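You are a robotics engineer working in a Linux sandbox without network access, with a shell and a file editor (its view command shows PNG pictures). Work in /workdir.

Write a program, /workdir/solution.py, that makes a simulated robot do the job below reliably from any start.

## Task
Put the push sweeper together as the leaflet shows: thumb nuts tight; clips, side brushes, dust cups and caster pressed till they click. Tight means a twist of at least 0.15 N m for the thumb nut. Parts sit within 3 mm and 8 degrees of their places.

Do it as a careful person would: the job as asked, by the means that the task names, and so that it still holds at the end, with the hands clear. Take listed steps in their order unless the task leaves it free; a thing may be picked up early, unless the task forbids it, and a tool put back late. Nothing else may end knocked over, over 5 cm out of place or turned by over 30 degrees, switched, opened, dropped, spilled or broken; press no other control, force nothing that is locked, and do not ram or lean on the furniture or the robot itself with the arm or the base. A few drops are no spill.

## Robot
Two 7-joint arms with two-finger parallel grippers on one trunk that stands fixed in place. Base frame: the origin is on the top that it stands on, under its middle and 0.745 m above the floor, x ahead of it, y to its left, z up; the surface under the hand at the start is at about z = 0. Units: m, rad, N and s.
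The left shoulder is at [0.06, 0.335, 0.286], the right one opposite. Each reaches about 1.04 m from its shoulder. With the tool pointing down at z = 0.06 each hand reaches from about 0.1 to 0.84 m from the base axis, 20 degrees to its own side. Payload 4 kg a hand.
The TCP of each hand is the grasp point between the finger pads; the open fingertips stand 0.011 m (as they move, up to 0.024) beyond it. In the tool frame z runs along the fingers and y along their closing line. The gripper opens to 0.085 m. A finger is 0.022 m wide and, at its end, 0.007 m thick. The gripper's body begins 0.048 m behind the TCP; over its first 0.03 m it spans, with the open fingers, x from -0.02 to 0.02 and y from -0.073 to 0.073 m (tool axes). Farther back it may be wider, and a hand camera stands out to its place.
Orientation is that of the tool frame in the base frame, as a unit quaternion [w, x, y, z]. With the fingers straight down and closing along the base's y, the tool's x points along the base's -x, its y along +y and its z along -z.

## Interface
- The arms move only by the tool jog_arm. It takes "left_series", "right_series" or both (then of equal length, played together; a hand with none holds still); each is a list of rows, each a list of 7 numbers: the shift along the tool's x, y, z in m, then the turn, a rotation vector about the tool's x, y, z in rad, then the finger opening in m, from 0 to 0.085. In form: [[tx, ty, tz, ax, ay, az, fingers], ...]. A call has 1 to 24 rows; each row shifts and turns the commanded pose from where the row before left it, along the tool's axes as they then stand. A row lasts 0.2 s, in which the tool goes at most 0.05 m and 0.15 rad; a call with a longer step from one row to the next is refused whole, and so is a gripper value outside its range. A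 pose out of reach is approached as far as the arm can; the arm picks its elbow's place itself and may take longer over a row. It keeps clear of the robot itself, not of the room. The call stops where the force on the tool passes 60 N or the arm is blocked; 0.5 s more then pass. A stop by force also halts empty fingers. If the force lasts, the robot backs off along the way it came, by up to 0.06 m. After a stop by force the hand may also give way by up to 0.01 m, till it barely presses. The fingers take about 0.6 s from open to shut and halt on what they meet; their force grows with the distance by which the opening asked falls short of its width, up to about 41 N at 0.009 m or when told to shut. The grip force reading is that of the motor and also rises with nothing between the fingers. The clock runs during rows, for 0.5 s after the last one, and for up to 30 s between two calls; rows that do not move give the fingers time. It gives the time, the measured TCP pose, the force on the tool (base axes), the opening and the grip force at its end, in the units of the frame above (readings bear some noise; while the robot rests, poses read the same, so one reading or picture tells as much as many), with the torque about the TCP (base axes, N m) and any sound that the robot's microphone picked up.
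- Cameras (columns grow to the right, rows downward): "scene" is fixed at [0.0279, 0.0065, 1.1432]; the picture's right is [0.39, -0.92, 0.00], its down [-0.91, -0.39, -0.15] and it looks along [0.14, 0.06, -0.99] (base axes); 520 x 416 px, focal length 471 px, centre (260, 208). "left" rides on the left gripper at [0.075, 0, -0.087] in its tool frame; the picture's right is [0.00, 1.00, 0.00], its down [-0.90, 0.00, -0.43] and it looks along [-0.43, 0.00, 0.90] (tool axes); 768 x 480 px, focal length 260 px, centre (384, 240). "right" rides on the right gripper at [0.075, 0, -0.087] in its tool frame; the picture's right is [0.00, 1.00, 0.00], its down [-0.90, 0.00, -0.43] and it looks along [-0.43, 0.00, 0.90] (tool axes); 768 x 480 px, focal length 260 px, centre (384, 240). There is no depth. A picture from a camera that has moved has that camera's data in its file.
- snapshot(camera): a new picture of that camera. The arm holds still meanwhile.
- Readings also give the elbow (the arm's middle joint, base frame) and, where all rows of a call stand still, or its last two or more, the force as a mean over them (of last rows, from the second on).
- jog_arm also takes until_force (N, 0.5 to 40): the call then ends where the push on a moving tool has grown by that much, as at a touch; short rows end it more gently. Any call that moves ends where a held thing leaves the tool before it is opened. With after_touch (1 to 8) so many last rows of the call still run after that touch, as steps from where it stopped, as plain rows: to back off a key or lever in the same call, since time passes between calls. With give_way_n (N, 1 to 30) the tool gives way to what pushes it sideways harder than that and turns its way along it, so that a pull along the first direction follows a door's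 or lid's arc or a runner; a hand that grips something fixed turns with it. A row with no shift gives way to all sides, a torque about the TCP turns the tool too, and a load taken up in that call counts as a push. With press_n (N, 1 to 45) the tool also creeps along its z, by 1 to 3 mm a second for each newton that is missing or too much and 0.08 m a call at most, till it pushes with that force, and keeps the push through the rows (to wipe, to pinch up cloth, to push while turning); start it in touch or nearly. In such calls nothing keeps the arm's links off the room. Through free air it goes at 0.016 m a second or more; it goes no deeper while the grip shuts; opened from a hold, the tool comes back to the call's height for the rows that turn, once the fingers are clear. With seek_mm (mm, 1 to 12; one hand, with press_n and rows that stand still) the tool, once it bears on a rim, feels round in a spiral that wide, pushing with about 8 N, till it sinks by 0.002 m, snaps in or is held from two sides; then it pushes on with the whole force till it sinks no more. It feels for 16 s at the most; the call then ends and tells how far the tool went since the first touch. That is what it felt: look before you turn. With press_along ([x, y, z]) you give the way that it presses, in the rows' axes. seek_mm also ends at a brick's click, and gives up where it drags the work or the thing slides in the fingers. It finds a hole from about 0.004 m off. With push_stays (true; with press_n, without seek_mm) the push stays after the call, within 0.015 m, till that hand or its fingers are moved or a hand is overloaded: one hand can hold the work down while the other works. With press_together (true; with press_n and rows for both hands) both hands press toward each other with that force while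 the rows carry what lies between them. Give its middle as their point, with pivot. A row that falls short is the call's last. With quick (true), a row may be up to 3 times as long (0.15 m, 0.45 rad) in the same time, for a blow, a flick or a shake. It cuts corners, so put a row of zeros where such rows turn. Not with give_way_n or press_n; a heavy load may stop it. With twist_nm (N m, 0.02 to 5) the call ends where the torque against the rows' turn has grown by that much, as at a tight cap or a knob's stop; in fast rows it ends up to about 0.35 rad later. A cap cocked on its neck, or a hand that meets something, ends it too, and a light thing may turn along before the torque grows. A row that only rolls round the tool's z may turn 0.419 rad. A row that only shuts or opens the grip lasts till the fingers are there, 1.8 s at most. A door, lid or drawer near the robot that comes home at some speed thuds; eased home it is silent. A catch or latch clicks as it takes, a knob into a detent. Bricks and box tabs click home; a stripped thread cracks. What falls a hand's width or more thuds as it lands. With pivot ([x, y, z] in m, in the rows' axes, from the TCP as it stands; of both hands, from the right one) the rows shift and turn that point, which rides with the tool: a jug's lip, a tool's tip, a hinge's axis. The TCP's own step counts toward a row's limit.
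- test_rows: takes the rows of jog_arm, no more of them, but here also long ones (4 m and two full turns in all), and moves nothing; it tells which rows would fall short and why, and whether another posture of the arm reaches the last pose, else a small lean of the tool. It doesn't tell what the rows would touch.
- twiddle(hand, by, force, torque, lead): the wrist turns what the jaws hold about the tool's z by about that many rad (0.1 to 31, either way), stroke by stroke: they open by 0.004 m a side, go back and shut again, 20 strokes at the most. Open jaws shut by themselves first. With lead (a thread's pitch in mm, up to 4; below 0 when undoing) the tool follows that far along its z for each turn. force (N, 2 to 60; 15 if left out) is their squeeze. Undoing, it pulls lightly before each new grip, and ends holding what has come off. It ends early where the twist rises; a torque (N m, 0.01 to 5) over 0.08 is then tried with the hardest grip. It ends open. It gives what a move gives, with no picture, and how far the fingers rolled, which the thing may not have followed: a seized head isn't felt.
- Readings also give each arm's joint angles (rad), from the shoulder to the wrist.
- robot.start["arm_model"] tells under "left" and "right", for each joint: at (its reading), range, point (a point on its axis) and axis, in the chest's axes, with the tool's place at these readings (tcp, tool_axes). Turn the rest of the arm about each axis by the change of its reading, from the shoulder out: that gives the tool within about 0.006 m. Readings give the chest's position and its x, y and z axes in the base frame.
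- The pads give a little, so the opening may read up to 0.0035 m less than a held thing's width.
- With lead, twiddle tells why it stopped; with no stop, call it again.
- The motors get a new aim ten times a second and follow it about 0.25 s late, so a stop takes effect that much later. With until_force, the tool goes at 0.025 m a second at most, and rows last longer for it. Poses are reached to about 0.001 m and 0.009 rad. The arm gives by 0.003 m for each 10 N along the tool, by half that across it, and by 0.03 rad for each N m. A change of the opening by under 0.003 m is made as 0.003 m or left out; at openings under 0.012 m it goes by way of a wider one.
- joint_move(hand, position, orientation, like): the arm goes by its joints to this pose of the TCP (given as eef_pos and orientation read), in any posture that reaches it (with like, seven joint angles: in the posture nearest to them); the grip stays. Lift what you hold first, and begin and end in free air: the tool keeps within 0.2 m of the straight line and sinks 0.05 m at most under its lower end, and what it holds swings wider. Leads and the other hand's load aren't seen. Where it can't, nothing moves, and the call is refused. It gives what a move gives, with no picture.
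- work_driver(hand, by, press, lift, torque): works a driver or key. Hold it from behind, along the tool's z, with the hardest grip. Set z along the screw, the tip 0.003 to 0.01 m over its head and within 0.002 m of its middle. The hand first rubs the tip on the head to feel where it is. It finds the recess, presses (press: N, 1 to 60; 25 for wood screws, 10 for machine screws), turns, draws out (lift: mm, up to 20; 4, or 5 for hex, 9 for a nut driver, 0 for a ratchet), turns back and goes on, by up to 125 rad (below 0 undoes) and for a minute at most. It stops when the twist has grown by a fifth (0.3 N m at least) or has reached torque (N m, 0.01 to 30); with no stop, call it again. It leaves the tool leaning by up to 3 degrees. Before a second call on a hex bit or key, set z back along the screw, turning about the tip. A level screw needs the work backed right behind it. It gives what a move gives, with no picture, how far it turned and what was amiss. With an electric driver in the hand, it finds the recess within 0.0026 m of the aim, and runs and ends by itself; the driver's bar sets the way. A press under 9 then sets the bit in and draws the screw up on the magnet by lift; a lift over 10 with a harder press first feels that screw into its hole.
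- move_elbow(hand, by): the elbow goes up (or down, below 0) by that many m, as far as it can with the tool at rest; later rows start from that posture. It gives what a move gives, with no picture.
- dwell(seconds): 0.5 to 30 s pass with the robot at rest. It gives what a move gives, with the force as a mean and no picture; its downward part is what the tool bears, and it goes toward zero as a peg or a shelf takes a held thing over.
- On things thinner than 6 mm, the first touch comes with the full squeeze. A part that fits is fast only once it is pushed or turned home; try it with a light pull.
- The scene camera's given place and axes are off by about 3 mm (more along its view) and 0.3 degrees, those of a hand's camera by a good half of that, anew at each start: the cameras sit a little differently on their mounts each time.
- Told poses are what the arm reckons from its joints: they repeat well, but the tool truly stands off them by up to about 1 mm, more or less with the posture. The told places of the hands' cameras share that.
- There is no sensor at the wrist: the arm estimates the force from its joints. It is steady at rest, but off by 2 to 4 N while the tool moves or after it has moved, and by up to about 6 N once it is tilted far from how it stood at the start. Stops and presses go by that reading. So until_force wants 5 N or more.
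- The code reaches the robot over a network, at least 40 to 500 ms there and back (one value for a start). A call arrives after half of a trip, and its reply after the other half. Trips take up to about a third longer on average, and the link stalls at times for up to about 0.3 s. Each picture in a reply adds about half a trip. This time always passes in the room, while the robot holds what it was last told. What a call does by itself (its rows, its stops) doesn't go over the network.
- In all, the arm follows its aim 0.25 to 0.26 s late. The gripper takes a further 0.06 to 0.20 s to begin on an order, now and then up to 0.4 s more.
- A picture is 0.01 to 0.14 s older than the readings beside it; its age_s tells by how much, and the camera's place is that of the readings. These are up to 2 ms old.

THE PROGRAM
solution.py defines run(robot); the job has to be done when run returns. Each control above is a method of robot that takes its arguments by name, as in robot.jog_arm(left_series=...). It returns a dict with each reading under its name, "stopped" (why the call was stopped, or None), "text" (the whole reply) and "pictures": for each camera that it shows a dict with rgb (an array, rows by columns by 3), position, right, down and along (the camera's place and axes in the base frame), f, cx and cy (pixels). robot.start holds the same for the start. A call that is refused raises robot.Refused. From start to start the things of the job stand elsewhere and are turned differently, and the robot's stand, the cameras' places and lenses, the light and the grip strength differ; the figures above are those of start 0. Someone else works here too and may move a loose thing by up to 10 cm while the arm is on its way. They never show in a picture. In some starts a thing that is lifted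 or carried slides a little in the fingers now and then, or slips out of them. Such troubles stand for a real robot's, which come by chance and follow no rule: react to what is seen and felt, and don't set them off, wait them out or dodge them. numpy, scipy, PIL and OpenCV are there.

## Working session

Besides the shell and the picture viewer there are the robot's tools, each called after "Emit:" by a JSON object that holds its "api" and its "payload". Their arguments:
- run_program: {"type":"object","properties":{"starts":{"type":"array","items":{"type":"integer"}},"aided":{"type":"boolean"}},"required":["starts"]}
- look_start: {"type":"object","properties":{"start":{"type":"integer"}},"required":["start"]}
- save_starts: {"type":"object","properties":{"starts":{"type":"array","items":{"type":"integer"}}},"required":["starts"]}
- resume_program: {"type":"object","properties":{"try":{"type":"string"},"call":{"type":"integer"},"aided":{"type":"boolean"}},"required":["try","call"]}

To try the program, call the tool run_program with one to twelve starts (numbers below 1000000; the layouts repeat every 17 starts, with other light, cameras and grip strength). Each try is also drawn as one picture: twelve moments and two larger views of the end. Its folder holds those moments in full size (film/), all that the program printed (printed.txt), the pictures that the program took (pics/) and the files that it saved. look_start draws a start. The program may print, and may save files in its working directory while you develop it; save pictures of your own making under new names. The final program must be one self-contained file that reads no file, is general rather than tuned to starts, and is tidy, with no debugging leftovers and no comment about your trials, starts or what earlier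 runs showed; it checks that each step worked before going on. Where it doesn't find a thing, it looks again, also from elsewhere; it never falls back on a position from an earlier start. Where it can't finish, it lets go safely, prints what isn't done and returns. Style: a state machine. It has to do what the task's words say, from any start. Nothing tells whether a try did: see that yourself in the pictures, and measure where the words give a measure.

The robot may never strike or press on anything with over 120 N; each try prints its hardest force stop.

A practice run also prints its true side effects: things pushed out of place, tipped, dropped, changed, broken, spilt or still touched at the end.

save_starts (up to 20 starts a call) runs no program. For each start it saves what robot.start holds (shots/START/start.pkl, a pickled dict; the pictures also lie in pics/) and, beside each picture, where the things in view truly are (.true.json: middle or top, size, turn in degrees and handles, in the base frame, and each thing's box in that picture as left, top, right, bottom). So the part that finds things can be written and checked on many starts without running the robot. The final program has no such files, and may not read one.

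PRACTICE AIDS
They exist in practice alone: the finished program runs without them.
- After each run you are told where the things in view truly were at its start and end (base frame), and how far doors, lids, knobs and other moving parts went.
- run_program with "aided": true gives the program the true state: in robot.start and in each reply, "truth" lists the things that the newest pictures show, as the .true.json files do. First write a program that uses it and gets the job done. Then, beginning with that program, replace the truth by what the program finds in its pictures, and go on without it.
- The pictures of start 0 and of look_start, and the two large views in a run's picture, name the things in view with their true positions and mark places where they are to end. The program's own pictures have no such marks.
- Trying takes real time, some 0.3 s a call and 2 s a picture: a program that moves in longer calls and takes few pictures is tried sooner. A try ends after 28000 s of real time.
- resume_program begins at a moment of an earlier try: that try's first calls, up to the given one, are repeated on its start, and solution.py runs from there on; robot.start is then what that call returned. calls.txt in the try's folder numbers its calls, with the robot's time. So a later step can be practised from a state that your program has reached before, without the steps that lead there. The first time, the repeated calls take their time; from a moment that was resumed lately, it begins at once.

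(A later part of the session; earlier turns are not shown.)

```bash
cd /workdir; cat src/k_job.py | sed -n 1,300p
```

```text
# ---------------------------------------------------------------- the job

class State(Enum):
    GET_BEARINGS = auto()
    SURVEY = auto()
    CHOOSE = auto()
    SEARCH = auto()
    APPROACH = auto()
    GRASP = auto()
    SET_ASIDE = auto()
    ALIGN = auto()
    INSERT = auto()
    START_THREAD = auto()
    SCREW_DOWN = auto()
    TIGHTEN = auto()
    RELEASE = auto()
    CHECK = auto()
    PRESS = auto()
    RECORD = auto()
    RECOVER = auto()
    FIND_SHELL = auto()
    GIVE_UP = auto()
    CLEAR_HANDS = auto()
    DONE = auto()


PATIENCE = 70                   # rounds of the state machine that one part may take
AIMS = np.array([(0, 0), (0, 0), (0.8, 0), (-0.8, 0), (0, 0.8), (0, -0.8), (1.7, 0), (-1.7, 0), (1, 1.5), (-1, -1.5),
                 (1, -1.5), (-1, 1.5), (2.7, 0), (-2.7, 0)]) * MM        # along and across the pads
WAY_INTO_BAY = [(1.3, -1.8, 6.6, 4), (1.3, 1.1, 6.6, 4), (1.3, 0.9, 6.4, 0), (-1.6, 0.7, 6.3, 0),
                (-1.3, 0.6, 0.5, 0)]      # a cup's leading edge: mm ahead, lengthwise and up, and degrees of dip
PITCH, NEARLY_DOWN, NUDGE, TIGHT = 1.0 * MM, 0.4 * MM, 0.075, 0.21


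def off(a, b):  # dbg
    d = inverse(b) @ a  # dbg
    return f'{(d[:3, 3] / MM).round(2)} {(turn_of(d) / DEG).round(1)}'  # dbg


class Job:
    """The state machine: each state is the method of the same name, and returns the next state."""

    def __init__(self, robot):
        self.robot, self.room = robot, Room()
        self.arms = left, right = Arm(robot, "left", self.room), Arm(robot, "right", self.room)
        left.other, right.other = right, left
        self.scout, self.planner = Scout(self.room, self.arms), Planner(self.room, self.arms)
        self.begin_afresh()

    def begin_afresh(self):
        """Forgets what concerned only the part just fitted."""
        self.plan, self.setback, self.staged = None, None, False
        self.rounds, self.troubles = 0, 0
        self.last_place, self.leads = None, []
        self.is_placed = self.is_tight = self.has_slid_down = self.room.heard_click = False
        self.rejections = 0                             # of the way in which the part sits, since it was last taken

    def run(self, state=State.GET_BEARINGS):
        while state is not State.DONE:
            dbg(state.name, self.arms[0].reading['time'])
            try:
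                state = getattr(self, state.name.lower())()
            except Setback as setback:
                print(f"{state.name}: {setback}")
                self.setback, self.troubles, self.rounds = setback, self.troubles + 1, self.rounds + 2
                state = State.RECOVER if self.rounds < PATIENCE + 12 else State.GIVE_UP
        left = [f"{kind.name} ({len(self.room.open_places[kind])})" for kind in self.room.wanted]
        print("not done: " + ", ".join(left) if left else "the sweeper is put together")

    @property
    def arm(self):
        return self.plan.arm

    @property
    def kind(self):
        return self.plan.part.kind

    @property
    def placed(self):
        """The part as it will be at the end of its trip."""
        plan = self.plan
        return Part(plan.part.shape, plan.goal if plan.place is None else self.room.shell.frame @ plan.goal, self.kind)

    def seat(self, above=0.0):
        """The tool's pose when the part is so far above the end of its trip."""
        return shifted(self.placed.frame @ self.plan.grasp, EZ * above)

    def hover(self):
        """The tool's pose before it comes down to take the part."""
        return backed_off(self.plan.part.frame @ self.plan.grasp, rise_of(self.plan.part))

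    def gap(self):
        return self.arm.tool[2, 3] - self.seat()[2, 3]

    def sits(self, part, place):
        height = part and part.height_over(self.room.shell.frame @ place)
        return height is not None and height < part.kind.headroom

    # ---- finding things

    def get_bearings(self):
        room = self.room
        for arm in self.arms:
            centres, radii = arm.chain.beads(arm.posture[None], FULL_OPEN)
            room.widen(centres[0], radii)
            room.widen(arm.chain.shoulder, 0.1)
        room.widen(np.zeros(3), 0.2)
        if self.troubles:
            for arm in self.arms:
                arm.slide(arm.aim @ spun(EY * 0.15 * self.troubles * (-1) ** self.troubles))
        views = [arm.look() for arm in self.arms]
        shell, agreement = find_shell(views)
        leaflet, legibility = find_leaflet(views, shell)
        dbg('  bearings', round(agreement, 2), round(legibility, 2))
        if agreement < 0.2:
            raise Setback("the shell is not in sight")
        room.shell, room.leaflet = Thing(SHELL, shell), Thing(LEAFLET, leaflet)
        room.widen(room.leaflet.corners, 0)
        self.scout.stake_out(room.shell, ELBOW_ROOM)
        self.scout.doubt(room.shell.centre, 0.5)
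        for arm in self.arms:
            arm.slide(shifted(arm.aim, EZ * (0.38 - arm.aim[2, 3])), 0.03)
        return State.SURVEY

    def survey(self):
        room, scout = self.room, self.scout
        for arm in self.arms:
            if not arm.calibrated:
                for view in scout.calibrate(arm):
                    scout.notice(view)
                for _ in range(3):
                    scout.look_round([arm])
        for _ in range(6):
            if all(sum(part.kind is kind and part.evidence > 0.2 for part in room.loose) >= len(kind.places) for kind in KINDS):
                break
            scout.look_round()
        scout.surroundings = LEAST_ROOM
        dbg([(p.kind.name, round(p.evidence, 2)) for p in sorted(self.room.parts, key=lambda p: KINDS.index(p.kind))])
        return State.CHOOSE

    def choose(self):
        room, self.plan, self.is_placed, self.room.hoped = self.room, None, False, 0.0
        self.rounds += 1
        if not room.wanted or self.rounds > PATIENCE:
            return State.CLEAR_HANDS
        kind = room.wanted[0]
        places = room.open_places[kind]
        parts = sorted((part for part in room.loose if part.kind is kind and part.is_sure),
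                       key=lambda part: -part.trust - max(part.evidence, part.studied))[:len(places)]
        if len(parts) < len(places):
            return State.SEARCH
        for part in parts:
            if not part.studied and (kind is CASTER or not part.is_upright or self.troubles > 1):
                self.scout.study(part)
                return State.CHOOSE
        parts, may_stage = [part for part in parts if room.is_in_shell(part.centre)][:1] or parts, not self.staged
        for part, place in itertools.product(parts, places):
            if self.sits(part, place):
                parts, places, may_stage = [part], [place], False
        self.plan, self.leads = self.planner.best(parts, places, may_stage), []
        if self.plan is None or self.plan.cost > 5:
            for part in parts:
                self.scout.stake_out(part, ELBOW_ROOM)
            self.plan = self.planner.best(parts, places, may_stage)
        for beyond in (0.015, 0.035, 0.065, 0.1, 0.15):
            if self.plan is None:
                room.hoped = beyond * ~room.walled
                self.plan = self.planner.best(parts, places, may_stage)
        if self.plan is None:
            for part in parts:
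                part.studied = False
            raise Setback(f"no grasp on the {kind.name} can be reached")
        dbg('PLAN', kind.name, self.plan.arm.side, round(self.plan.cost, 2), 'staged' if self.plan.place is None else self.plan.place[:3, 3], self.plan.part.centre.round(3), 'w', round(self.plan.width / MM, 1), 'lean', round(math.acos(np.clip(-(self.plan.part.frame @ self.plan.grasp)[2, 2], -1, 1)) / DEG), round(math.acos(np.clip(-self.seat()[2, 2], -1, 1)) / DEG))
        take = self.plan.part.frame @ self.plan.grasp
        room.hope_only_for(self.arm.extents(self.arm.chain.solve(np.array([take, self.hover(), self.seat()]))[0]))
        return State.APPROACH

    def search(self):
        """One step in the search for a part: at doubtful sightings, where it last was, then everywhere."""
        room, scout, kind, last = self.room, self.scout, self.room.wanted[0], self.last_place
        unsure = [part for part in room.loose if part.kind is kind and not part.is_sure
                  and not any(other.kind is kind and other.overlaps(part) for other in scout.dismissed)]
        likely = [part for part in unsure if part.evidence > 0.12 or len(self.leads) == 1]
        if likely:
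            scout.study(max(likely, key=lambda part: part.evidence))
            return State.CHOOSE
        if not self.leads:
            if last is not None:
                scout.doubt(last, 0.15)
                self.leads += [scout.look_round] * (0 if room.is_in_shell(last, 0.02) else 2)
                self.leads += [partial(scout.rummage, kind, last, 0.08)]
            self.leads += [scout.look_round] * 3 + [partial(scout.rummage, kind, room.shell.centre, 0.14)]
            self.leads += [partial(scout.doubt, room.shell.centre, 0.7)] + [scout.look_round] * 8 + [scout.dismissed.clear]
        self.leads.pop(0)()
        return State.CHOOSE

    # ---- taking a part

    def approach(self):
        arm, part, planned, hover = self.arm, self.plan.part, self.plan.part.frame, self.hover()
        arm.other.park([hover, self.seat(0.05)])
        if not arm.can_open_wide(arm.chain.solve(hover[None])[0][0]):
            arm.set_grip(self.plan.width + 2 * self.plan.play)
        arm.travel(hover)
        arm.open_wide()
        self.last_place = part.centre
        if self.plan.place is not None and self.sits(part, self.plan.place) and (self.rejections < 2 or self.kind.threaded):
            self.room.parts.remove(part)
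            return State.RELEASE
        score = self.scout.notice(arm.look()).get(part, 0)
        if not part.studied and score < part.kind.doubt + 0.1:
            part.evidence = min(part.evidence, 0.3)
        is_there = part in self.room.parts and part.is_sure
        dbg('  seen', round(score, 2), is_there, off(part.frame, planned))
        is_as_planned = norm(apply(planned, part.shape.centre) - part.centre) < 0.012 and (
            norm(turn_of(part.frame @ inverse(planned))) < 20 * DEG)
        return State.GRASP if is_there and is_as_planned and self.planner.can_take(self.plan) else State.CHOOSE

    def grasp(self):
        plan, arm, part, room = self.plan, self.arm, self.plan.part, self.room
        arm.grip = min(plan.width + 2 * plan.play, FULL_OPEN)
        arm.slide(backed_off(part.frame @ plan.grasp, 0.03))
        free = leeway((1, 1, 1), (3, 3, 3)) if part.askew else leeway((20, 20, 0.4), (0, 0, 20))
        frame, agreement = refit(arm.look(), part, leeway((3, 3, 0), (0, 0, 3)) * (not part.askew), free,
                                 others=[room.shell] + room.fitted)
        dbg('  close', round(agreement, 2), off(frame, part.frame))
        part.evidence, part.studied = 0.3, False
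        if agreement < 0.45 * part.score:
            raise Setback(f"the {part.kind.name} is no longer where it was")
        target = frame @ plan.grasp
        if not arm.sink(target, unit((backed_off(target, 1) - target)[:3, 3])):
            raise Setback(f"the fingers met something on their way to the {part.kind.name}")
        arm.set_grip(0)
        missed = inverse(arm.tool) @ target
        dbg('  width', round(arm.opening / MM, 1), 'missed', off(target, arm.tool), arm.force)
        if abs(arm.opening - plan.width) > 2 * MM + 0.03 * plan.width:
            raise Setback(f"the fingers don't find the {part.kind.name} as it was seen")
        plan.grasp = plan.grasp @ inverse(pose(missed[:3, 3] * (1, 0, 1), turn(turn_of(missed) * EY)))
        room.parts.remove(part)
        room.stands += [part.stand] * bool(part.stand)
        arm.load, plan.width = Part(part.shape, inverse(plan.grasp), part.kind), arm.opening
        room.heard_click, self.rejections = False, 0
        arm.slide(shifted(arm.aim, EZ * rise_of(part)))
        return State.SET_ASIDE if plan.place is None else State.ALIGN

    def follow_load(self, view):
        """Takes note of how the part lies between the pads; tells whether it has slid or turned there."""
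        arm, tool = self.arm, view.told @ inverse(CAMERA)
        load, axes = arm.load.at(tool @ arm.load.frame), arm.level_axes
        outline = Outline(view, load)
        stayed = outline.agreement(settle([outline], load, leeway((0.4, 0.4, 0.7), (0.5, 1, 1)), axes, (3, 2, 2)))
        choices = [refit(view, load, leeway((along, 0, down), (0, 14, 0)),
                         leeway((along + 0.3, 0.4, down + 0.3), (0.5, 8, 1)), axes) for along, down in ((0, 8), (5, 0))]
        choices = [(agreement - 0.06 * order, frame) for order, (frame, agreement) in enumerate(choices)
                   if load.at(frame).centre[2] < load.centre[2] + MM]
        agreement, frame = max(choices, key=lambda choice: choice[0], default=(0, load.frame))
        shift, twist = load.offset_from(frame)
        has_slid = agreement > max(stayed + 0.18, 0.5) and (shift > 1.2 * MM or twist > 3 * DEG)
        dbg('  load', round(stayed, 2), round(agreement, 2), ((load.at(frame).centre - load.centre) @ axes / MM).round(1), round(twist / DEG, 1), round(arm.opening / MM, 1), 'SLID' * int(has_slid))
        load = load.at(frame) if has_slid else load
        if load.shape.radius > 0.04:        # a long part shows even how it has settled
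            frame, agreement = fit(view, load, leeway((1.5, 0.5, 2), (1, 3, 1.5)), axes)
            dbg('  settled', round(agreement, 2), ((load.at(frame).centre - load.centre) @ axes / MM).round(1), (turn_of(frame @ inverse(load.frame)) @ axes / DEG).round(1))
            load = load.at(frame) if agreement > 0.62 else load
        arm.load.frame = inverse(tool) @ load.frame
        self.plan.grasp = inverse(arm.load.frame)
        return has_slid

    def carry_on(self, places):
        """Finds a new goal for the part in the fingers."""
        plan = self.planner.onward(self.plan, places)
        self.plan = plan or replace(self.plan, goal=self.plan.part.frame, place=None)
        return State.SET_ASIDE if self.plan.place is None else State.ALIGN

    def set_aside(self):
        arm, part = self.arm, self.placed
        arm.other.park([arm.tool, self.seat(0.05)])
        arm.travel(self.seat(rise_of(part)))
        view = arm.look()
        has_slid = self.follow_load(view)
        self.scout.notice(view, [arm.carried])
        if self.rounds < PATIENCE and (has_slid or any(other.overlaps(part) for other in self.room.loose if other.is_sure)):
            self.rounds += 4
            return self.carry_on([])
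        arm.slide(self.seat(0.015))
        arm.sink(self.seat(0.5 * MM))
        part.evidence, self.last_place, self.staged = 0.25, part.centre, True
        self.room.parts.append(part)
        self.let_go(WIDE_PLAY)
        self.scout.notice(arm.look())
        return State.CHOOSE

    def let_go(self, play):
        arm = self.arm
        arm.load = None
        arm.set_grip(max(arm.opening, self.plan.width + 2 * play))
        arm.slide(backed_off(arm.aim, max(CARRY_HEIGHT + 0.025 - arm.aim[2, 3], 0.03)), 0.008)
        arm.open_wide()
```

```bash
cd /workdir; cat src/k_job.py | sed -n 300,580p
```

```text
        arm.open_wide()

    # ---- fitting it

    def sight(self):
        """Looks at the shell and the held part; tells whether either is far from where it was taken to be."""
        view, before = self.arm.look(), self.seat()
        self.follow_load(view)
        self.scout.track_shell(view, [self.arm.carried])
        dbg('  seat', off(self.seat(), before))
        return norm(self.seat()[:3, 3] - before[:3, 3]) > 0.012 or norm(turn_of(self.seat() @ inverse(before))) > 5 * DEG

    def align(self):
        if self.carry_on([self.plan.place]) is State.SET_ASIDE:
            return State.SET_ASIDE
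        arm = self.arm
        arm.other.park([arm.tool, self.seat(0.05)])
        arm.travel(self.seat(rise_of(self.placed)))
        if self.sight():
            return self.back_out()
        arm.slide(self.seat(self.kind.entry + 4 * MM))
        return self.back_out() if self.sight() else State.INSERT

    def back_out(self):
        """Lifts the part clear, to come at its place anew."""
        self.arm.slide(shifted(self.arm.aim, EZ * max(rise_of(self.placed) - self.gap(), 0)))
        self.rounds += 4
        return State.ALIGN if self.rounds < PATIENCE else self.carry_on([])

    def ways_into_bay(self):
        """The tool's poses that feel a dust cup into its bay: one end dips past its stop and is drawn against it, the
        other follows, and then the back is drawn against its rail. Either end may lead, where the arm has room."""
        cup, arm, ways = self.placed, self.arm, []
        for end in (1, -1, 0):
            edge, axes = apply(cup.frame, EY * end * cup.shape.high[1]), cup.frame[:3, :3]
            moves = [np.r_[axes @ (ahead, end * along, up) * MM, axes @ EX * -end * dip * DEG]
                     for ahead, along, up, dip in WAY_INTO_BAY]
            ways.append(np.array([nudged(self.seat(), move, edge) for move in moves]))
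        strains = [arm.strain(way[:2], arm.opening, self.room.obstacles()).max() for way in ways[:2]]
        dbg('  ways', np.round(strains, 2))
        return [ways[k] for k in np.argsort(strains) if math.isfinite(strains[k])] or ways[2:]

    def lower_into_bay(self, aim, attempt):
        ways = self.ways_into_bay()
        first, *steps, last = [shifted(tool, aim) for tool in ways[attempt % len(ways)]]
        if self.arm.sink(first):
            for tool in steps:
                self.arm.step(tool, 2 * MM)
            self.arm.sink(last)

    def insert(self):
        arm, kind = self.arm, self.kind
        low = kind.entry - 3 * MM if kind is NUT else 0.5 * MM
        for attempt, aim in enumerate(AIMS @ arm.level_axes.T[:2]):
            if attempt:
                arm.slide(shifted(arm.aim, EZ * (kind.entry + 4 * MM - self.gap())), 4 * MM)
                if self.sight():
                    return self.back_out()
                arm.slide(shifted(self.seat(kind.entry + 3 * MM), aim), 4 * MM)
            enough = min((2.2 + 0.4 * attempt + 1.3 * kind.clicks) * MM, kind.nearly_in)
            enough = kind.entry + 1.2 * MM if kind is NUT else enough
            target = shifted(self.seat(low), aim)
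            if kind is CUP:
                self.lower_into_bay(aim, attempt)
            else:
                arm.sink(target)
            for share in (0.25, -0.25, 0.5) * kind.meshes:
                if enough < self.gap() < kind.entry - 4 * MM:
                    arm.sink(nudged(target, np.r_[0, 0, 0, EZ * share * kind.period], self.placed.centre))
            dbg('  insert', attempt, 'gap', round(self.gap() / MM, 1), ((arm.tool[:3, 3] - self.seat()[:3, 3]) @ self.room.shell.frame[:3, :2] / MM).round(1), arm.force)
            if self.gap() < enough or kind.clicks and self.room.heard_click:
                break
        else:
            raise Setback(f"the {kind.name} doesn't go into its place")
        self.is_placed = True
        for force in (18, 30) * kind.clicks:
            if not self.room.heard_click:
                arm.push_down(force)
                dbg('  push', force, 'gap', round(self.gap() / MM, 1), arm.force, self.room.heard_click)
        return State.START_THREAD if kind is NUT else State.RELEASE

    def start_thread(self):
        arm = self.arm
        arm.push_down(8, np.tile(np.r_[0, 0, 0, EZ * STROKE / 16], (16, 1)))
        dbg('  started', round(self.gap() / MM, 1), arm.force, round(arm.twist, 3))
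        self.has_slid_down = self.gap() < 3.5 * MM
        return State.RELEASE

    def height_of_nut(self):
        """How far the nut between the open fingers stands above its seat, as the camera sees it."""
        view = self.arm.look()
        before = self.seat()  # dbg
        self.scout.track_shell(view, [self.placed])
        nut = self.scout.at_place(self.placed, [view])
        dbg('  gap', round(self.gap() / MM, 1), 'shell yaw', round(yaw_of(self.room.shell.frame) / DEG, 1), off(self.seat(), before), self.arm.posture.round(2))
        if nut is None:
            raise Setback("the thumb nut is not on its stud")
        return nut.height_over(self.placed.frame)

    def grip_nut(self, height, depth):
        """Takes the nut at the beginning of a stroke, and bears down on it as far as the arm gives by that depth."""
        arm = self.arm
        arm.slide(self.seat(height))
        arm.set_grip(0)
        if abs(arm.opening - self.plan.width) > 2.5 * MM:
            raise Setback("the fingers don't find the thumb nut")
        arm.step(shifted(arm.aim, -EZ * depth), 2 * MM)

    def free_nut(self):
        arm = self.arm
        arm.step(shifted(arm.aim, EZ * (arm.tool[2, 3] - arm.aim[2, 3])), 2 * MM)
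        arm.set_grip(self.plan.width + 2 * WIDE_PLAY)

    def screw_down(self):
        arm, lead, midway = self.arm, PITCH * STROKE / math.tau, spun(EZ * STROKE / 2)
        arm.other.park([self.seat(0.05) @ midway])
        arm.travel(self.seat(0.05) @ midway)
        arm.grip = self.plan.width + 2 * WIDE_PLAY
        arm.slide(self.seat(NUT.entry + 4 * MM) @ midway)
        for _ in range(10):
            levels = np.arange(self.height_of_nut(), NEARLY_DOWN + lead, -lead)[:3]
            if not len(levels):
                return State.TIGHTEN
            for level in levels:
                self.grip_nut(level, 2 * MM)
                is_stiff = arm.roll(STROKE, 0.2, PITCH, twist_nm=0.35)
                dbg('  stroke', is_stiff, round(arm.twist, 2), arm.force) if is_stiff else 0
                self.free_nut()
                if is_stiff:
                    break
        raise Setback("the thumb nut doesn't run down its thread")

    def turn_against_twist(self, idle):
        """One short stroke, bearing down to hold the shell; gives the turn after which the nut felt tight, if it did."""
        arm, twists, before = self.arm, [], self.room.shell.frame
        self.grip_nut(0, 7 * MM)
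        while len(twists) < 3 or len(twists) < 14 and np.mean(twists[-3:]) < TIGHT:
            arm.roll(NUDGE, NUDGE)
            twists.append(arm.twist - idle)
        dbg('  twists', np.round(twists, 2), arm.force, off(arm.tool, self.seat()))
        self.free_nut()
        is_down = self.height_of_nut() < 0.8 * MM
        dragged = norm(turn_of(self.room.shell.frame @ inverse(before)))
        if is_down and (np.mean(twists[-3:]) >= TIGHT or dragged > 5 * DEG):
            return len(twists) * NUDGE - dragged
        return math.inf

    def tighten(self):
        """The twist is read against that of an empty stroke. A tight nut resists again as soon as it is taken anew."""
        arm, idle, has_resisted = self.arm, [], False
        arm.slide(self.seat(MM))
        for _ in range(9):
            arm.roll(1.5 * NUDGE, 2 * NUDGE)
            idle.append(arm.twist)
        dbg('  idle', np.round(idle, 2))
        for _ in range(12):
            free_turn = self.turn_against_twist(np.mean(idle))
            if has_resisted and free_turn < 30 * DEG:
                self.is_tight = True
                return State.RELEASE
            has_resisted = math.isfinite(free_turn)
        self.rounds += PATIENCE // 4
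        raise Setback("the thumb nut doesn't get tight")

    def release(self):
        self.is_placed = True
        self.let_go(CLOSE_PLAY)
        return State.CHECK

    def check(self):
        scout, kind, view = self.scout, self.kind, self.arm.look()
        scout.track_shell(view, [self.placed])
        self.last_place, found = self.placed.centre, scout.at_place(self.placed, [view])
        if self.is_tight or kind.clicks and self.room.heard_click:
            return State.RECORD
        if self.has_slid_down:
            overturned = scout.at_place(self.placed.at(self.placed.frame @ NUT.rests[-1]), [view])
            if overturned and overturned.score > 0.85 * (found.score if found else 0):
                self.has_slid_down = False
                return self.reject(overturned, "the thumb nut is upside down")
        if not self.sits(found, self.plan.place):
            views = scout.views_of(self.placed.centre, 0.7 * self.placed.shape.radius)
            found = scout.at_place(self.placed, views)
        if not self.sits(found, self.plan.place):
            return self.reject(found, f"the {kind.name} doesn't sit in its place")
        return State.SCREW_DOWN if kind is NUT else State.PRESS if kind.clicks else State.RECORD

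    def reject(self, part, reason):
        """The part counts as loose again, and is looked for if it wasn't seen."""
        print(reason)
        self.room.parts += [part] * bool(part)
        self.rejections, self.troubles, self.rounds = self.rejections + 1, self.troubles + 1, self.rounds + 2
        return State.CHOOSE

    def press(self):
        arm, tool = self.arm, self.planner.pressing(self.arm, self.placed)
        if tool is not None:
            arm.other.park([tool])
            arm.travel(shifted(tool, EZ * 0.04))
            arm.set_grip(0)
            arm.slide(shifted(tool, EZ * 0.01))
            arm.sink(tool)
            for force in (25, 35, 45):
                if not self.room.heard_click:
                    arm.push_down(force)
                    dbg('  press', force, off(arm.tool, tool), arm.force, self.room.heard_click)
            arm.slide(shifted(tool, EZ * 0.04))
            arm.open_wide()
        if self.room.heard_click:
            return State.RECORD
        return self.reject(replace(self.placed, evidence=0.25), f"the {self.kind.name} doesn't click")

    def record(self):
        plan, room = self.plan, self.room
        room.parts.append(Part(plan.part.shape, plan.goal, self.kind, fitted=True))
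        room.open_places[self.kind] = [place for place in room.open_places[self.kind] if place is not plan.place]
        self.begin_afresh()
        return State.CHOOSE

    # ---- setbacks, and the end

    def recover(self):
        """Frees the hand from where the setback left it."""
        if self.room.shell is None:
            return State.GET_BEARINGS
        if self.plan:
            arm = self.arm
            if isinstance(self.setback, Slip):
                self.last_place = apply(arm.tool, apply(inverse(self.plan.grasp), self.kind.shape.centre))
                self.is_placed |= self.plan.place is not None and norm((self.last_place - self.placed.centre)[:2]) < 4 * MM
            elif not self.scout.has_lost_shell:
                self.planner.shun(arm, arm.tool)
            self.is_placed |= bool(self.kind.clicks and arm.load and self.room.heard_click)
            if arm.load and not self.is_placed:
                arm.step(shifted(arm.aim, EZ * max(CARRY_HEIGHT - arm.carried.corners[:, 2].min(), 0)), 8 * MM)
            else:
                self.let_go(CLOSE_PLAY if self.is_placed else self.plan.play)
        return State.FIND_SHELL if self.scout.has_lost_shell else self.take_up_again([])

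    def find_shell(self):
        self.scout.find_shell_again()
        return self.take_up_again([self.plan.place] if self.plan and self.plan.place is not None else [])

    def take_up_again(self, places):
        """The state in which the work goes on after a setback; a part in the fingers may go to these places."""
        if self.is_placed:
            return State.CHECK
        if self.plan and self.arm.load:
            return self.carry_on(places)
        if self.plan:
            self.scout.notice(self.arm.look())
        return State.CHOOSE if all(arm.calibrated for arm in self.arms) or self.rounds > PATIENCE else State.SURVEY

    def give_up(self):
        """Sets down what is still held, straight below where it is, and lifts the open hands."""
        for arm in self.arms:
            with suppress(Setback):
                if arm.load:
                    arm.sink(shifted(arm.aim, -EZ * arm.carried.corners[:, 2].min()))
            arm.load = None
            with suppress(Setback):
                arm.set_grip(arm.opening + 2 * CLOSE_PLAY)
                arm.step(backed_off(arm.aim, max(0.15 - arm.aim[2, 3], 0)), 8 * MM)
        return State.CLEAR_HANDS

    def clear_hands(self):
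        for arm in self.arms:
            with suppress(Setback):
                arm.park()
        return State.DONE


def run(robot):
    Job(robot).run()
```

```bash
cd /workdir; cat src/i_plan.py; cat src/g_finder.py
```

```text
# ---------------------------------------------------------------- choosing an arm and a grasp

CARRY_HEIGHT = 0.074
WIDE_PLAY, CLOSE_PLAY = 5 * MM, 2 * MM
SECOND_TRIP, TURNING_TRIP = 1.0, 5.0         # costs
STROKE = 120 * DEG              # the turn that a nut is given in one grip


def rise_of(thing):
    """How far a thing has to be lifted to pass over all the others."""
    return max(CARRY_HEIGHT - thing.corners[:, 2].min(), 0.03)


def backed_off(tools, rise):
    """The poses from which open fingers come down: straight above, but in the plane of their pads."""
    way = EZ - tools[..., :3, 1] * tools[..., 2:3, 1]
    result = tools.copy()
    result[..., :3, 3] += way * rise / np.maximum(way[..., 2:], 0.5)
    return result


def poise(tools, openings, weight):
    """The cost of the tool's lean, for rows of poses with one opening each; infinite where it meets the table."""
    lean, slant = np.arccos(np.clip(-tools[..., 2, 2], -1, 1)), np.abs(tools[..., 2, 1])
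    cost = np.where((lean < 72 * DEG) & (slant < 0.6), weight * lean ** 2 + 5 * slant ** 2, math.inf)
    for opening in np.unique(openings):
        beads, chosen = hand_beads(round(opening / MM)), np.isfinite(cost) & (openings == opening)[:, None]
        heights = (tools[chosen][:, 2, :3] @ beads[:, :3].T + tools[chosen][:, 2, 3:] - beads[:, 3]).min(1)
        cost[chosen] += np.where(heights > 0.7 * MM, np.maximum(1 - heights / (3 * MM), 0), math.inf)
    return cost


@lru_cache(maxsize=None)
def landings(kind):
    """The ways to set a part down: its frames when it is let go, those in which it then rests, and their costs."""
    ways = (EX,) if kind.spins is ROUND else (EX, -EX, EY, -EY)
    choices = [(rest, rest, TURNING_TRIP * trips) for rest, trips in zip(kind.rests, kind.trips)]
    choices += [(spun(way * angle * DEG) @ kind.rests[0], kind.rests[0], 1.5 * angle / max(kind.rights_itself, 30))
                for angle in range(10, kind.rights_itself + 1, 10) for way in ways]
    frames, rests, costs = zip(*((frame @ spin, rest @ spin, cost) for frame, rest, cost in choices for spin in kind.spins))
    frames = [shifted(frame, -EZ * apply(frame, kind.shape.corners)[:, 2].min()) for frame in frames]
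    return np.array(frames), np.array(rests), np.array(costs)


@dataclass(eq=False)
class Plan:
    """One trip of one part."""
    arm: Arm
    part: Part
    grasp: np.ndarray           # the tool in the part's frame
    width: float
    goal: np.ndarray            # the part's frame at the end, in the shell's frame if it goes to a place
    cost: float
    place: np.ndarray = None
    play: float = WIDE_PLAY     # between the part and each open finger, where it is taken


def cheapest(plans):
    return min((plan for plan in plans if plan and math.isfinite(plan.cost)), key=lambda plan: plan.cost, default=None)


class Planner:
    """Finds the easiest way to bring a part to a place, by way of a spot on the table where that helps."""

    def __init__(self, room, arms):
        self.room, self.arms = room, arms
        self.failures = []

    def shun(self, arm, tool):
        """Makes poses like this one dearer from now on."""
        self.failures.append((arm, tool))

    def costs(self, arm, tools, openings, rise, things, weight):
        """The cost of coming down to each pose; the rows of poses have one opening each."""
        cost = poise(tools, openings, weight)
        for tool in [tool for failed, tool in self.failures if failed is arm]:
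            near = norm(tools[..., :3, 3] - tool[:3, 3]) < 0.04
            cost += near * (0.3 + 1.5 * (np.sum(tools[..., :3, :3] * tool[:3, :3], (-2, -1)) > 2.6))
        for (height, share), opening in itertools.product(((0, 1), (0.012, 0), (rise, 1)), np.unique(openings)):
            usable = np.isfinite(cost) & (openings == opening)[:, None]
            strain = arm.strain(backed_off(tools[usable], height), opening, things)
            cost[usable] += strain if share else np.where(np.isfinite(strain), 0, math.inf)
        return cost

    def taking(self, arm, part, grasps, play, others):
        """The cost of each grasp (row) in each of its turns (column) on a part that lies so."""
        tools = part.frame @ part.kind.spins @ grasps.frames[:, None]
        return self.costs(arm, tools, grasps.widths + 2 * play, rise_of(part), others + [part], 1.5)

    def can_take(self, plan):
        """Whether the planned grasp is still free."""
        part, opening = plan.part, np.array([plan.width + 2 * plan.play])
        return math.isfinite(self.costs(plan.arm, (part.frame @ plan.grasp)[None, None], opening, rise_of(part),
                                        self.room.obstacles(part) + [part], 0)[0, 0])

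    def placing(self, arm, kind, grasps, place, others):
        """The same for a part in its place."""
        there = Thing(kind.shape, self.room.shell.frame @ place)
        tools = there.frame @ kind.spins @ grasps.frames[:, None]
        cost = self.costs(arm, tools, grasps.widths + 2 * CLOSE_PLAY, rise_of(there), others, 6)
        steps = range(-1, round(STROKE / math.tau * len(ROUND)) + 2) if kind.threaded else [0]
        return np.mean([np.roll(cost, step, 1) for step in steps], 0)

    def pressing(self, arm, part):
        """The pose in which shut fingers bear on the top of a part, or None."""
        grasps = from_above(0, part.shape.high[2] / MM)
        tools = (part.frame @ ROUND @ grasps.frames[:, None]).reshape(1, -1, 4, 4)
        cost = self.costs(arm, tools, np.zeros(1), 0.04, self.room.obstacles(), 10)[0]
        cost += 0.1 * (3 - np.sum(tools[0, :, :3, :3] * arm.tool[:3, :3], (1, 2)))
        return tools[0, cost.argmin()] if np.isfinite(cost).any() else None

    def best(self, parts, places, may_stage=True):
        """The next trip toward putting one of the parts into one of the places, or None."""
        kind = parts[0].kind
        placings = [(arm, place, self.placing(arm, kind, kind.grasps, place, self.room.obstacles()))
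                    for arm in self.arms for place in places]
        least = min(placing.min() for _, _, placing in placings)
        for play, grasps in itertools.product((WIDE_PLAY, CLOSE_PLAY), (kind.grasps, kind.pinches)):
            plan = cheapest(self.direct(part, placings, play, self.room.obstacles(part)) for part in parts if part.is_upright)
            if plan and (plan.cost < least + SECOND_TRIP + 0.8 or not may_stage):
                return plan
            staged = [self.staging(arm, part, grasps, play, placings) for part in parts for arm in self.arms
                      if part.is_upright or grasps is kind.pinches]
            plan = cheapest([plan] + staged)
            if plan:
                return plan
        return None

    def direct(self, part, placings, play, others):
        """The best trip from where a part stands straight to a place."""
        kind, plans = part.kind, []
        takings = {arm: self.taking(arm, part, kind.grasps, play, others) for arm in self.arms}
        for arm, place, placing in placings:
            costs = takings[arm].min(1) + placing.min(1)
            row = costs.argmin()
            first, last = kind.spins[takings[arm][row].argmin()], kind.spins[placing[row].argmin()]
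            plans.append(Plan(arm, part, first @ kind.grasps.frames[row], kind.grasps.widths[row],
                              place @ last @ inverse(first), costs[row], place, play))
        return cheapest(plans)

    def staging(self, arm, part, grasps, play, placings):
        """The best trip of this arm that leaves the part lying better than it does."""
        taking = self.taking(arm, part, grasps, play, self.room.obstacles(part))
        rows = np.flatnonzero(np.isfinite(taking.min(1)))
        holds = Grasps(part.kind.spins[taking.argmin(1)] @ grasps.frames, grasps.widths)[rows]
        plan = self.setting_down(arm, part, holds, taking.min(1)[rows], placings) if len(rows) else None
        return plan and replace(plan, play=play)

    def setting_down(self, arm, part, holds, so_far, placings=()):
        """The best of these holds, with a spot and a way to put the part on the table."""
        frames, rests, extra = landings(part.kind)
        others, spots = self.room.obstacles(part), self.free_spots(part)
        openings = holds.widths + 2 * WIDE_PLAY
        rough = so_far[:, None] + extra + poise(frames @ holds.frames[:, None], openings, 1.5)
        rows, columns = np.unravel_index(np.argsort(rough, None), rough.shape)
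        firsts = np.sort(np.unique(rows * 100 + np.round(extra[columns] * 10), return_index=True)[1])[:12]
        rows, columns = rows[firsts], columns[firsts]
        goals = spots @ frames[columns, None]
        costs = self.costs(arm, goals @ holds.frames[rows, None], openings[rows], CARRY_HEIGHT, others, 1.5)
        costs += (so_far[rows] + extra[columns] + SECOND_TRIP)[:, None]
        plans = []
        for spot in np.argsort(costs.min(0))[::2 if part.kind.spins is ROUND else 1][:24]:
            k = costs[:, spot].argmin()
            if not costs[k, spot] + 1 < min([plan.cost for plan in plans], default=math.inf):
                break
            staged = Part(part.shape, spots[spot] @ rests[columns[k]], part.kind)
            onward = self.outlook(staged, extra[columns[k]], placings, others) if placings else 0
            plans.append(Plan(arm, part, holds.frames[rows[k]], holds.widths[rows[k]], goals[k, spot], costs[k, spot] + onward))
        return cheapest(plans)

    def outlook(self, part, awkwardness, placings, others):
        """Roughly how hard it will be to get any farther with a part that lies so."""
        if part.is_upright:
            plan = self.direct(part, placings, WIDE_PLAY, others)
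            return min(plan.cost, 4) if plan else 4
        frames, _, extra = landings(part.kind)
        pinches, better = part.kind.pinches, extra < awkwardness
        putting = poise(frames[better] @ pinches.frames[:, None], pinches.widths + 2 * WIDE_PLAY, 1.5)
        putting = (putting + extra[better] % TURNING_TRIP).min(1)
        rows = np.isfinite(putting)
        return min([5] + [(self.taking(arm, part, pinches[rows], WIDE_PLAY, others).min(1) + putting[rows]).min() - 2
                          for arm in self.arms if rows.any()])

    def free_spots(self, part):
        """Frames, turned every way, on free spots of the table that both arms reach well."""
        room, cells = self.room, table_grid(0.02)[0]
        hull = ConvexHull(room.on_table).equations
        cells = cells[(cells[:, :2] @ hull[:, :2].T + hull[:, 2]).max(1) < -0.5 * part.shape.radius]
        things = [t for t in room.clutter() + room.fixtures() if t is not part] + [a.chain.column() for a in self.arms]
        gaps = np.min([t.distance(cells + EZ * 0.002, 0.2) for t in things], 0) - part.shape.radius
        reaches = np.abs([norm((cells - arm.chain.shoulder)[:, :2]) - 0.43 for arm in self.arms])
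        costs = reaches.max(0) + 0.5 * reaches.min(0) + 4 * np.maximum(0.045 - gaps, 0) + 100 * (gaps < 0.012)
        spots = []
        while not spots or len(spots) < 7 * 12 and costs.min() < 100:
            cell = cells[costs.argmin()]
            costs[norm(cells - cell) < 0.09] = math.inf
            spots += [flat_pose(*cell[:2], yaw) for yaw in np.arange(0, 360, 30) * DEG]
        return np.array(spots)

    def onward(self, plan, places):
        """A new goal for the part in the fingers: one of the places if that can be, else the table."""
        arm, kind = plan.arm, plan.part.kind
        hold, plans = Grasps(inverse(arm.load.frame)[None], np.array([plan.width])), []
        for place in places:
            costs = self.placing(arm, kind, hold, place, self.room.obstacles())[0]
            plans.append(replace(plan, goal=place @ kind.spins[costs.argmin()], cost=costs.min(), place=place))
        return cheapest(plans) or self.setting_down(arm, plan.part, hold, np.zeros(1))


# ---------------------------------------------------------------- finding the parts

def disc(radius):
    return cv2.getStructuringElement(cv2.MORPH_ELLIPSE, (2 * radius + 1,) * 2)


def silhouette(view, thing, solids=slice(None)):
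    """A window of the picture round a thing, and the pixels in it that these of its solids cover."""
    around = view.project(thing.corners)
    low = np.clip(around.min(0) - 9, 0, PICTURE_SIZE - 1).astype(int)
    high = np.clip(around.max(0) + 11, low + 1, PICTURE_SIZE).astype(int)
    mask = np.zeros((high - low)[::-1], np.uint8)
    for solid in thing.shape.solids[solids]:
        pixels = np.clip(np.round(view.project(apply(thing.frame, solid.corners))), -9999, 9999) - low
        cv2.fillConvexPoly(mask, cv2.convexHull(np.int32(pixels)), 1)
    return np.s_[low[1]:high[1], low[0]:high[0]], mask


def paint_of(view, kind, shade):
    """The pixels that have about the colour of such a part."""
    if not kind.is_grey:
        hue = np.arctan2(view.tint[..., 1], view.tint[..., 0])
        return (norm(view.tint) > 0.19) & (np.abs(hue - math.atan2(*kind.tint[::-1])) < 16 * DEG)
    return (norm(view.tint - np.multiply(kind.tint, kind.is_dark)) <= 0.19) & (shade > kind.shade[0]) & (shade < kind.shade[1])


def ends_match(view, caster):
    """1 if the caster's ball glints and its bore is dark, as far as they are in sight; less if not."""
    def brightness(points):
        return view.sample(view.bright, view.project(apply(caster.frame, points)))

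    eye = apply(inverse(caster.frame), view.eye)
    ball = np.array([(*spot, z) for radius, z in ((6.5, 22), (4.5, 24.5), (2, 25.8)) for spot in circle(radius)]) * MM
    ball = ball[~caster.shape.hides(eye, ball, -MM)]
    bore, rim = (brightness(np.insert(circle(radius), 2, 0, 1) * MM) for radius in (2, 7.5))
    glint = np.ptp(brightness(ball)) if len(ball) > 20 else 1
    depth = np.median(rim) - bore.max() if unit(eye)[2] < -0.35 else 1
    return np.interp(glint, (0.15, 0.45), (0.75, 1)) * np.interp(depth, (0, 0.15), (0.75, 1))


def ways_to_lie(kind):
    """Each rest of a part, with the yaws that tell its looks apart."""
    for rest in [pose((0, 0, kind.perch or 0))] * bool(kind.perch) + kind.rests:
        period = kind.period if abs(rest[2, 2]) > 0.99 else math.tau
        yield rest, np.arange(0, period + 1e-3, np.clip(2.5 * MM / kind.shape.radius, 2 * DEG, period / 4 + 1e-2))


class Finder:
    """Picks the parts that lie on the table out of one view: blobs of their colour give guesses, their edges decide."""

    def __init__(self, view, others, kinds=KINDS):
        self.view, self.others, self.kinds = view, others, kinds
        pixels = np.mgrid[2:PICTURE_SIZE[1]:4, 2:PICTURE_SIZE[0]:4].reshape(2, -1)[::-1].T
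        ground = view.on_level(pixels, 0.005)
        near = norm(ground - view.eye) < min(0.75, 2.4 * view.eye[2])
        clear = (view.shows(ground, others, 3 * MM) & near).reshape(PICTURE_SIZE[::-1] // 4)
        self.clear = cv2.resize(np.uint8(clear), tuple(PICTURE_SIZE), interpolation=cv2.INTER_NEAREST) > 0
        self.free = self.clear.copy()
        coarse = np.uint8(np.clip(np.exp(view.bright[2::4, 2::4]) * 110, 1, 255))
        coarse[~clear] = (np.indices(clear.shape).sum(0) % 2 * 255)[~clear]
        table = cv2.medianBlur(coarse, 2 * int(0.02 * view.focal / view.eye[2]) + 1)
        self.shade = view.bright - np.log(np.clip(cv2.resize(table, tuple(PICTURE_SIZE)), 10, 128) / 110)
        detail = cv2.GaussianBlur(self.shade, (0, 0), 0.8) - cv2.GaussianBlur(self.shade, (0, 0), 2.5)
        self.busy = np.abs(detail) > 0.035 + 0.5 * view.grain
        self.paints = {kind: paint_of(view, kind, self.shade) for kind in KINDS}
        grey, soft = norm(view.tint) <= 0.19, cv2.GaussianBlur(view.tint, (0, 0), 1.5)
        for kind in (NUT, WHEEL):           # darker than the shadows round about
            width = int(np.clip(1.6 * kind.shape.radius * view.focal / view.eye[2], 10, 60))
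            around = cv2.morphologyEx(self.shade, cv2.MORPH_CLOSE, np.ones((2 * width + 1,) * 2, np.uint8))
            self.paints[kind] &= self.shade < np.minimum(around, 0) - 0.35
        blueness, brighter = soft[..., 1] - soft[..., 0], cv2.GaussianBlur(self.shade, (0, 0), 1.5) > 0.1
        self.paints[CUP] = (norm(view.tint) <= 0.26) & (blueness > 0.06)
        self.cores = {CUP: (blueness > 0.1, brighter), **dict.fromkeys((NUT, WHEEL), (self.shade < -0.9, self.shade < -0.6))}
        self.paints[SMALL_GEAR] = self.paints[CASTER] = grey & (
            cv2.morphologyEx(np.uint8(self.busy), cv2.MORPH_CLOSE, disc(3)) > 0)

    def guesses(self, kind):
        """The middle of each blob that has about the size of such a part, and how far from it to search (px)."""
        size = np.sort(np.ptp(np.vstack([solid.corners for solid in kind.shape.solids[kind.painted]]), axis=0))
        found = []
        for core in (*self.cores.get(kind, ()), True):
            paint = np.uint8(self.paints[kind] & self.free & core)
            _, _, stats, middles = cv2.connectedComponentsWithStats(cv2.morphologyEx(paint, cv2.MORPH_OPEN, disc(1)))
            for area, middle in zip(stats[1:, cv2.CC_STAT_AREA], middles[1:]):
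                place = self.view.on_level(middle, 0.015)
                scale = self.view.focal / ((place - self.view.eye) @ self.view.frame[:3, 2])
                reach = int(np.clip(0.3 * size[2] * scale, 6, SWEEP_REACH))
                if 0.3 * size[0] * size[2] < area / scale ** 2 < 3.5 * size[1] * size[2] and all(
                        norm(middle - other) > 0.6 * reach for _, other, _ in found):
                    found.append((area / scale ** 2, middle, reach))
        return [guess[1:] for guess in sorted(found, key=lambda guess: -guess[0])[:12]]

    def judged(self, part):
        """The part, fitted to the picture and given a score from 0 to 1."""
        view, kind = self.view, part.kind
        outline = Outline(view, part, self.others, 400)
        frame = settle([outline], part, ON_TABLE, reaches=(3, 2, 2))
        if part.shape.radius > 0.048 and len(outline) >= 8 and abs(frame[2, 1]) < 0.3:
            slid = [frame @ pose(EY * by) for by in np.arange(-0.4, 0.4, 0.0125) * part.shape.radius]
            part = part.at(max(slid, key=outline.agreement))
            outline = Outline(view, part, self.others, 400)
            frame = settle([outline], part, ON_TABLE, reaches=(3, 2, 2))
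        part = Part(kind.shape, frame, kind, seen_from=float(norm(part.centre - view.eye)))
        window, whole = silhouette(view, part)
        inside = (cv2.erode(silhouette(view, part, kind.painted)[1], disc(1)) > 0) & self.clear[window]
        ring = (cv2.dilate(whole, disc(8)) > cv2.dilate(whole, disc(4))) & self.free[window]
        if inside.sum() < 30 or ring.sum() < 30 or outline.share < 0.7:
            return part
        shade, tint = np.median(self.shade[window][inside]), np.median(view.tint[window][inside], 0)
        paint = self.paints[kind][window] & (np.abs(self.shade[window] - shade) < (0.15 if kind is CUP else math.inf))
        crowding = (self.busy[window] | paint if kind.is_grey and kind is not CUP else paint)[ring].mean()
        part.score = outline.agreement(frame) * (1 - max(0, crowding - 0.15) * (0.5 if kind.perch else 1))
        shadow = min(np.median(self.shade[window][ring]), 0)
        part.score *= np.clip(1 + 4 * min(shade - shadow - kind.shade[0], kind.shade[1] - shade), 0, 1)
        if kind.is_grey:
            part.score *= np.clip(2 - norm(tint - kind.tint) / (0.15 if kind.is_dark else 0.07), 0, 1)
        else:
            part.score *= min(1, paint[inside].mean() / 0.75, norm(tint) / norm(np.array(kind.tint)) / 0.6)
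        if kind in (ROLLER, WHEEL) and part.is_upright:
            red, blue = view.tint[window][ring].T
            on_wood = np.mean((red > 0.05) & (blue < -0.1)) > 0.08
            part.score *= 1 if on_wood == bool(part.stand) else 0.75
        part.score *= ends_match(view, part) if kind is CASTER else 1
        return part

    def best_at(self, kind, middle, reach):
        """The way in which such a part lies at this pixel, if it does."""
        best = None
        for order, (rest, yaws) in enumerate(ways_to_lie(kind)):
            part = Part(kind.shape, rest, kind)
            part.frame = shifted(rest, self.view.on_level(middle, part.centre[2]) - part.centre)
            part = max((self.judged(part.at(sweep(self.view, part, some, reach, self.others)))
                        for some in np.array_split(yaws, 2 if yaws[-1] > 5 else 1)), key=lambda p: p.score)
            part.score *= 0.96 if order and kind is not CASTER else 1
            if best is None or part.score > best.score:
                best = part
            if (order or not kind.perch) and (best.score > 0.85 or best.score < 0.12 and kind.is_grey):
                break
        return best

    def misses(self, part):
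        """Whether the part is not there, although the view shows its spot plainly."""
        view = self.view
        if part.askew or norm(part.centre - view.eye) > np.clip(part.seen_from, 0.35, 0.5):
            return False
        plain = view.shows(part.corners[::5], self.others).mean() > 0.9 and view.sample(self.clear, view.project(part.centre))
        if plain and part.is_sure:
            return refit(view, part, leeway((4, 4, 0), (0, 0, 4)), ON_TABLE, others=self.others)[1] < 0.27
        return plain and self.judged(part).score < part.kind.doubt - 0.05

    def parts(self, known=()):
        """All the parts that the view shows; those that are known are also tried where they lay."""
        known = [part for part in known if not part.askew and self.view.shows(part.centre[None], self.others)[0]]
        found, candidates = [], []

        def accept(least):
            for part in sorted(candidates, key=lambda p: -p.score):
                window, whole = silhouette(self.view, part)
                if part.score > least and self.free[window][(whole > 0) & self.clear[window]].mean() > 0.5:
                    found.append(part)
                    self.free[window][cv2.dilate(whole, disc(3)) > 0] = False

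        for kinds in ([k for k in KINDS if not k.is_grey], (COVER, CUP), (WHEEL,), (NUT, SMALL_GEAR, CASTER)):
            candidates += [self.judged(part) for part in known if part.kind in kinds]
            candidates += [self.best_at(kind, *guess) for kind in kinds if kind in self.kinds
                           for guess in self.guesses(kind)]
            accept(0.6 if kinds[0].is_grey else 0.45)
        accept(0.4)
        return found


def lattice(half, step):
    """Offsets within half a box's size."""
    return np.stack(np.meshgrid(*[np.arange(-(h // step), h // step + 0.5) * step for h in half]), -1).reshape(-1, 3)


class Locator:
    """Finds one part in several views at once, where one view can't tell how it lies."""

    UNKNOWN = 0.3

    def __init__(self, kind, views, others):
        self.kind, self.views, self.others = kind, views, others
        self.paints = [self.paint_in(view) for view in views]
        self.chance = np.random.default_rng(0)
        body = Shape(kind.shape.solids[kind.painted])
        flesh = self.chance.uniform(body.low, body.high, (3000, 3))
        flesh = flesh[(body.distance(flesh) < -0.7 * MM)]
        self.flesh = flesh[:600][np.argsort(-norm(flesh[:600] - body.centre))[:400:5]]

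    def paint_in(self, view):
        """1 where the picture has the part's colour and nothing known has it, 0 where it has another."""
        kind, lighter = self.kind, view.bright + np.where(view.bright < -0.4, 0.4, 0) * (self.kind.shade[1] > 0)
        paint = np.float32(paint_of(view, kind, lighter))
        alike = [part for part in self.others if isinstance(part, Part) and (
            part.kind is kind or part.kind.is_grey and kind.is_grey
            and min(kind.shade[1], part.kind.shade[1]) > max(kind.shade[0], part.kind.shade[0]))]
        telling = np.full(paint.shape, not (kind.is_grey and kind.shade[0] < 0 < kind.shade[1]))
        for thing in self.others:
            window, mask = silhouette(view, thing)
            telling[window] |= mask > 0
        for thing in alike:
            window, mask = silhouette(view, thing)
            telling[window] &= cv2.dilate(mask, disc(2)) == 0
        paint[~telling] *= self.UNKNOWN
        window, mask = silhouette(view, view.blockers[0])
        paint[window][cv2.dilate(mask, disc(3)) > 0] = self.UNKNOWN
        return paint

    def votes(self, points, paints):
        return np.mean([view.sample(paint, view.project(points)) for view, paint in zip(self.views, paints)], 0)

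    def outlines(self, part, most):
        return [outline for outline in (Outline(view, part, self.others, most) for view in self.views) if len(outline) >= 8]

    def slid(self, frame, offsets):
        """The frame, moved by the offset that brings its outlines nearest to edges, with a rough score."""
        part = Thing(self.kind.shape, frame)
        scores, shares = np.zeros(len(offsets)), 0.5
        for outline in self.outlines(part, 160):
            shifts = outline.view.project(part.centre + offsets) - outline.view.project(part.centre)
            scores, shares = scores + outline.share * outline.slid(frame, np.round(shifts).astype(int)), shares + outline.share
        return scores.max() / shares, shifted(frame, offsets[scores.argmax()])

    def judged(self, frame, free):
        """The part, fitted to all the views from this frame and given a score from 0 to 1."""
        kind = self.kind
        part = Part(kind.shape, frame, kind, studied=True)
        part.frame = settle(self.outlines(part, 250), part, free, reaches=(5, 4, 3))
        if 0 < kind.period < math.pi:
            spins = spins_about(EZ, np.linspace(0, kind.period / DEG, 30 if kind is BRUSH else 5, endpoint=False))
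            part.frame = max((self.slid(part.frame @ spin, np.zeros((1, 3))) for spin in spins), key=lambda s: s[0])[1]
        part.frame = settle(self.outlines(part, 400), part, free, reaches=(3, 2, 2))
        outlines, flesh = self.outlines(part, 400), apply(part.frame, self.flesh)
        shares = np.array([outline.share for outline in outlines])
        if shares.sum() > 1:
            agreements = [outline.agreement(part.frame) * (ends_match(outline.view, part) if kind is CASTER else 1)
                          for outline in outlines]
            paint = np.concatenate([view.sample(paint, view.project(flesh[view.shows(flesh, self.others)]))
                                    for view, paint in zip(self.views, self.paints)] + [[0]])
            sunk = -min([thing.distance(flesh).min() for thing in self.others] + [part.corners[:, 2].min()])
            part.score = shares @ agreements / shares.sum() * min(1, np.mean(paint > 0) / 0.75)
            part.score *= np.interp(sunk, (1.5 * MM, 5 * MM), (1, 0.5))
            part.seen_from = min(norm(view.eye - part.centre) for view in self.views)
        return part

    def best_of(self, frames, offsets, free, count):
        trials = sorted((self.slid(frame, offsets) for frame in frames), key=lambda trial: -trial[0])[:count]
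        return max((self.judged(frame, free) for _, frame in trials), key=lambda part: part.score)

    def at_rest(self, near):
        """The part in one of its rests on the table, close to a point."""
        frames = [flat_pose(0, 0, yaw) @ rest for rest, yaws in ways_to_lie(self.kind) for yaw in yaws]
        frames = [shifted(frame, (near - apply(frame, self.kind.shape.centre)) * (1, 1, 0)) for frame in frames]
        return self.best_of(frames, lattice((0.0125, 0.0125, 0), MM), leeway((5, 5, 0.7), (0.5, 0.5, 10)), 10)

    def askew(self, cells):
        """The part in any pose, where its colour shows among these points."""
        votes, found = self.votes(cells, [cv2.GaussianBlur(paint, (0, 0), 4) for paint in self.paints]), []
        while not found or len(found) < 3 and votes.max() > 0.4 and max(part.score for part in found) < 0.6:
            peak = cells[votes.argmax()]
            votes[norm(cells - peak) < 0.025] = 0
            found.append(self.best_of(self.filling(peak), lattice((0.0045,) * 3, 1.5 * MM), leeway((5,) * 3, (15,) * 3), 20))
        part = max(found, key=lambda part: part.score)
        part.askew = True
        return part

    def filling(self, point):
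        """Various frames in which the part holds this point and is covered by its colour in all the views."""
        paints, draw = [cv2.GaussianBlur(paint, (0, 0), 1.5) for paint in self.paints], self.chance
        flesh = self.flesh - self.kind.shape.centre

        def merit(axes, centres):
            points = flesh @ axes.transpose(0, 2, 1) + centres[:, None]
            return self.votes(points, paints).mean(1) + 30 * np.minimum(points[..., 2].min(1), 0)

        axes = Rotation.from_quat(draw.normal(size=(4000, 4))).as_matrix()
        centres = point - np.einsum("nij,nj->ni", axes, draw.choice(flesh, len(axes))) * draw.uniform(size=(len(axes), 1))
        merits = merit(axes, centres)
        axes, centres, merits = (array[np.argsort(-merits)[:300]] for array in (axes, centres, merits))
        for scale in np.geomspace(4 * MM, 0.7 * MM, 40):
            turns = Rotation.from_rotvec(draw.normal(0, 0.6 * scale / self.kind.shape.radius, centres.shape))
            trial = turns.as_matrix() @ axes, centres + draw.normal(0, 0.6 * scale, centres.shape)
            new = merit(*trial)
            better = new > merits
            axes[better], centres[better], merits[better] = trial[0][better], trial[1][better], new[better]
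        frames, symmetry = [], self.kind.spins[:, :3, :3]
        for k in np.argsort(-merits):
            if len(frames) < 60 and all(np.sum((f[:3, :3] @ symmetry) * axes[k], (1, 2)).max() < 2.93 for f in frames):
                frames.append(pose(centres[k] - axes[k] @ self.kind.shape.centre, axes[k]))
        return frames
```

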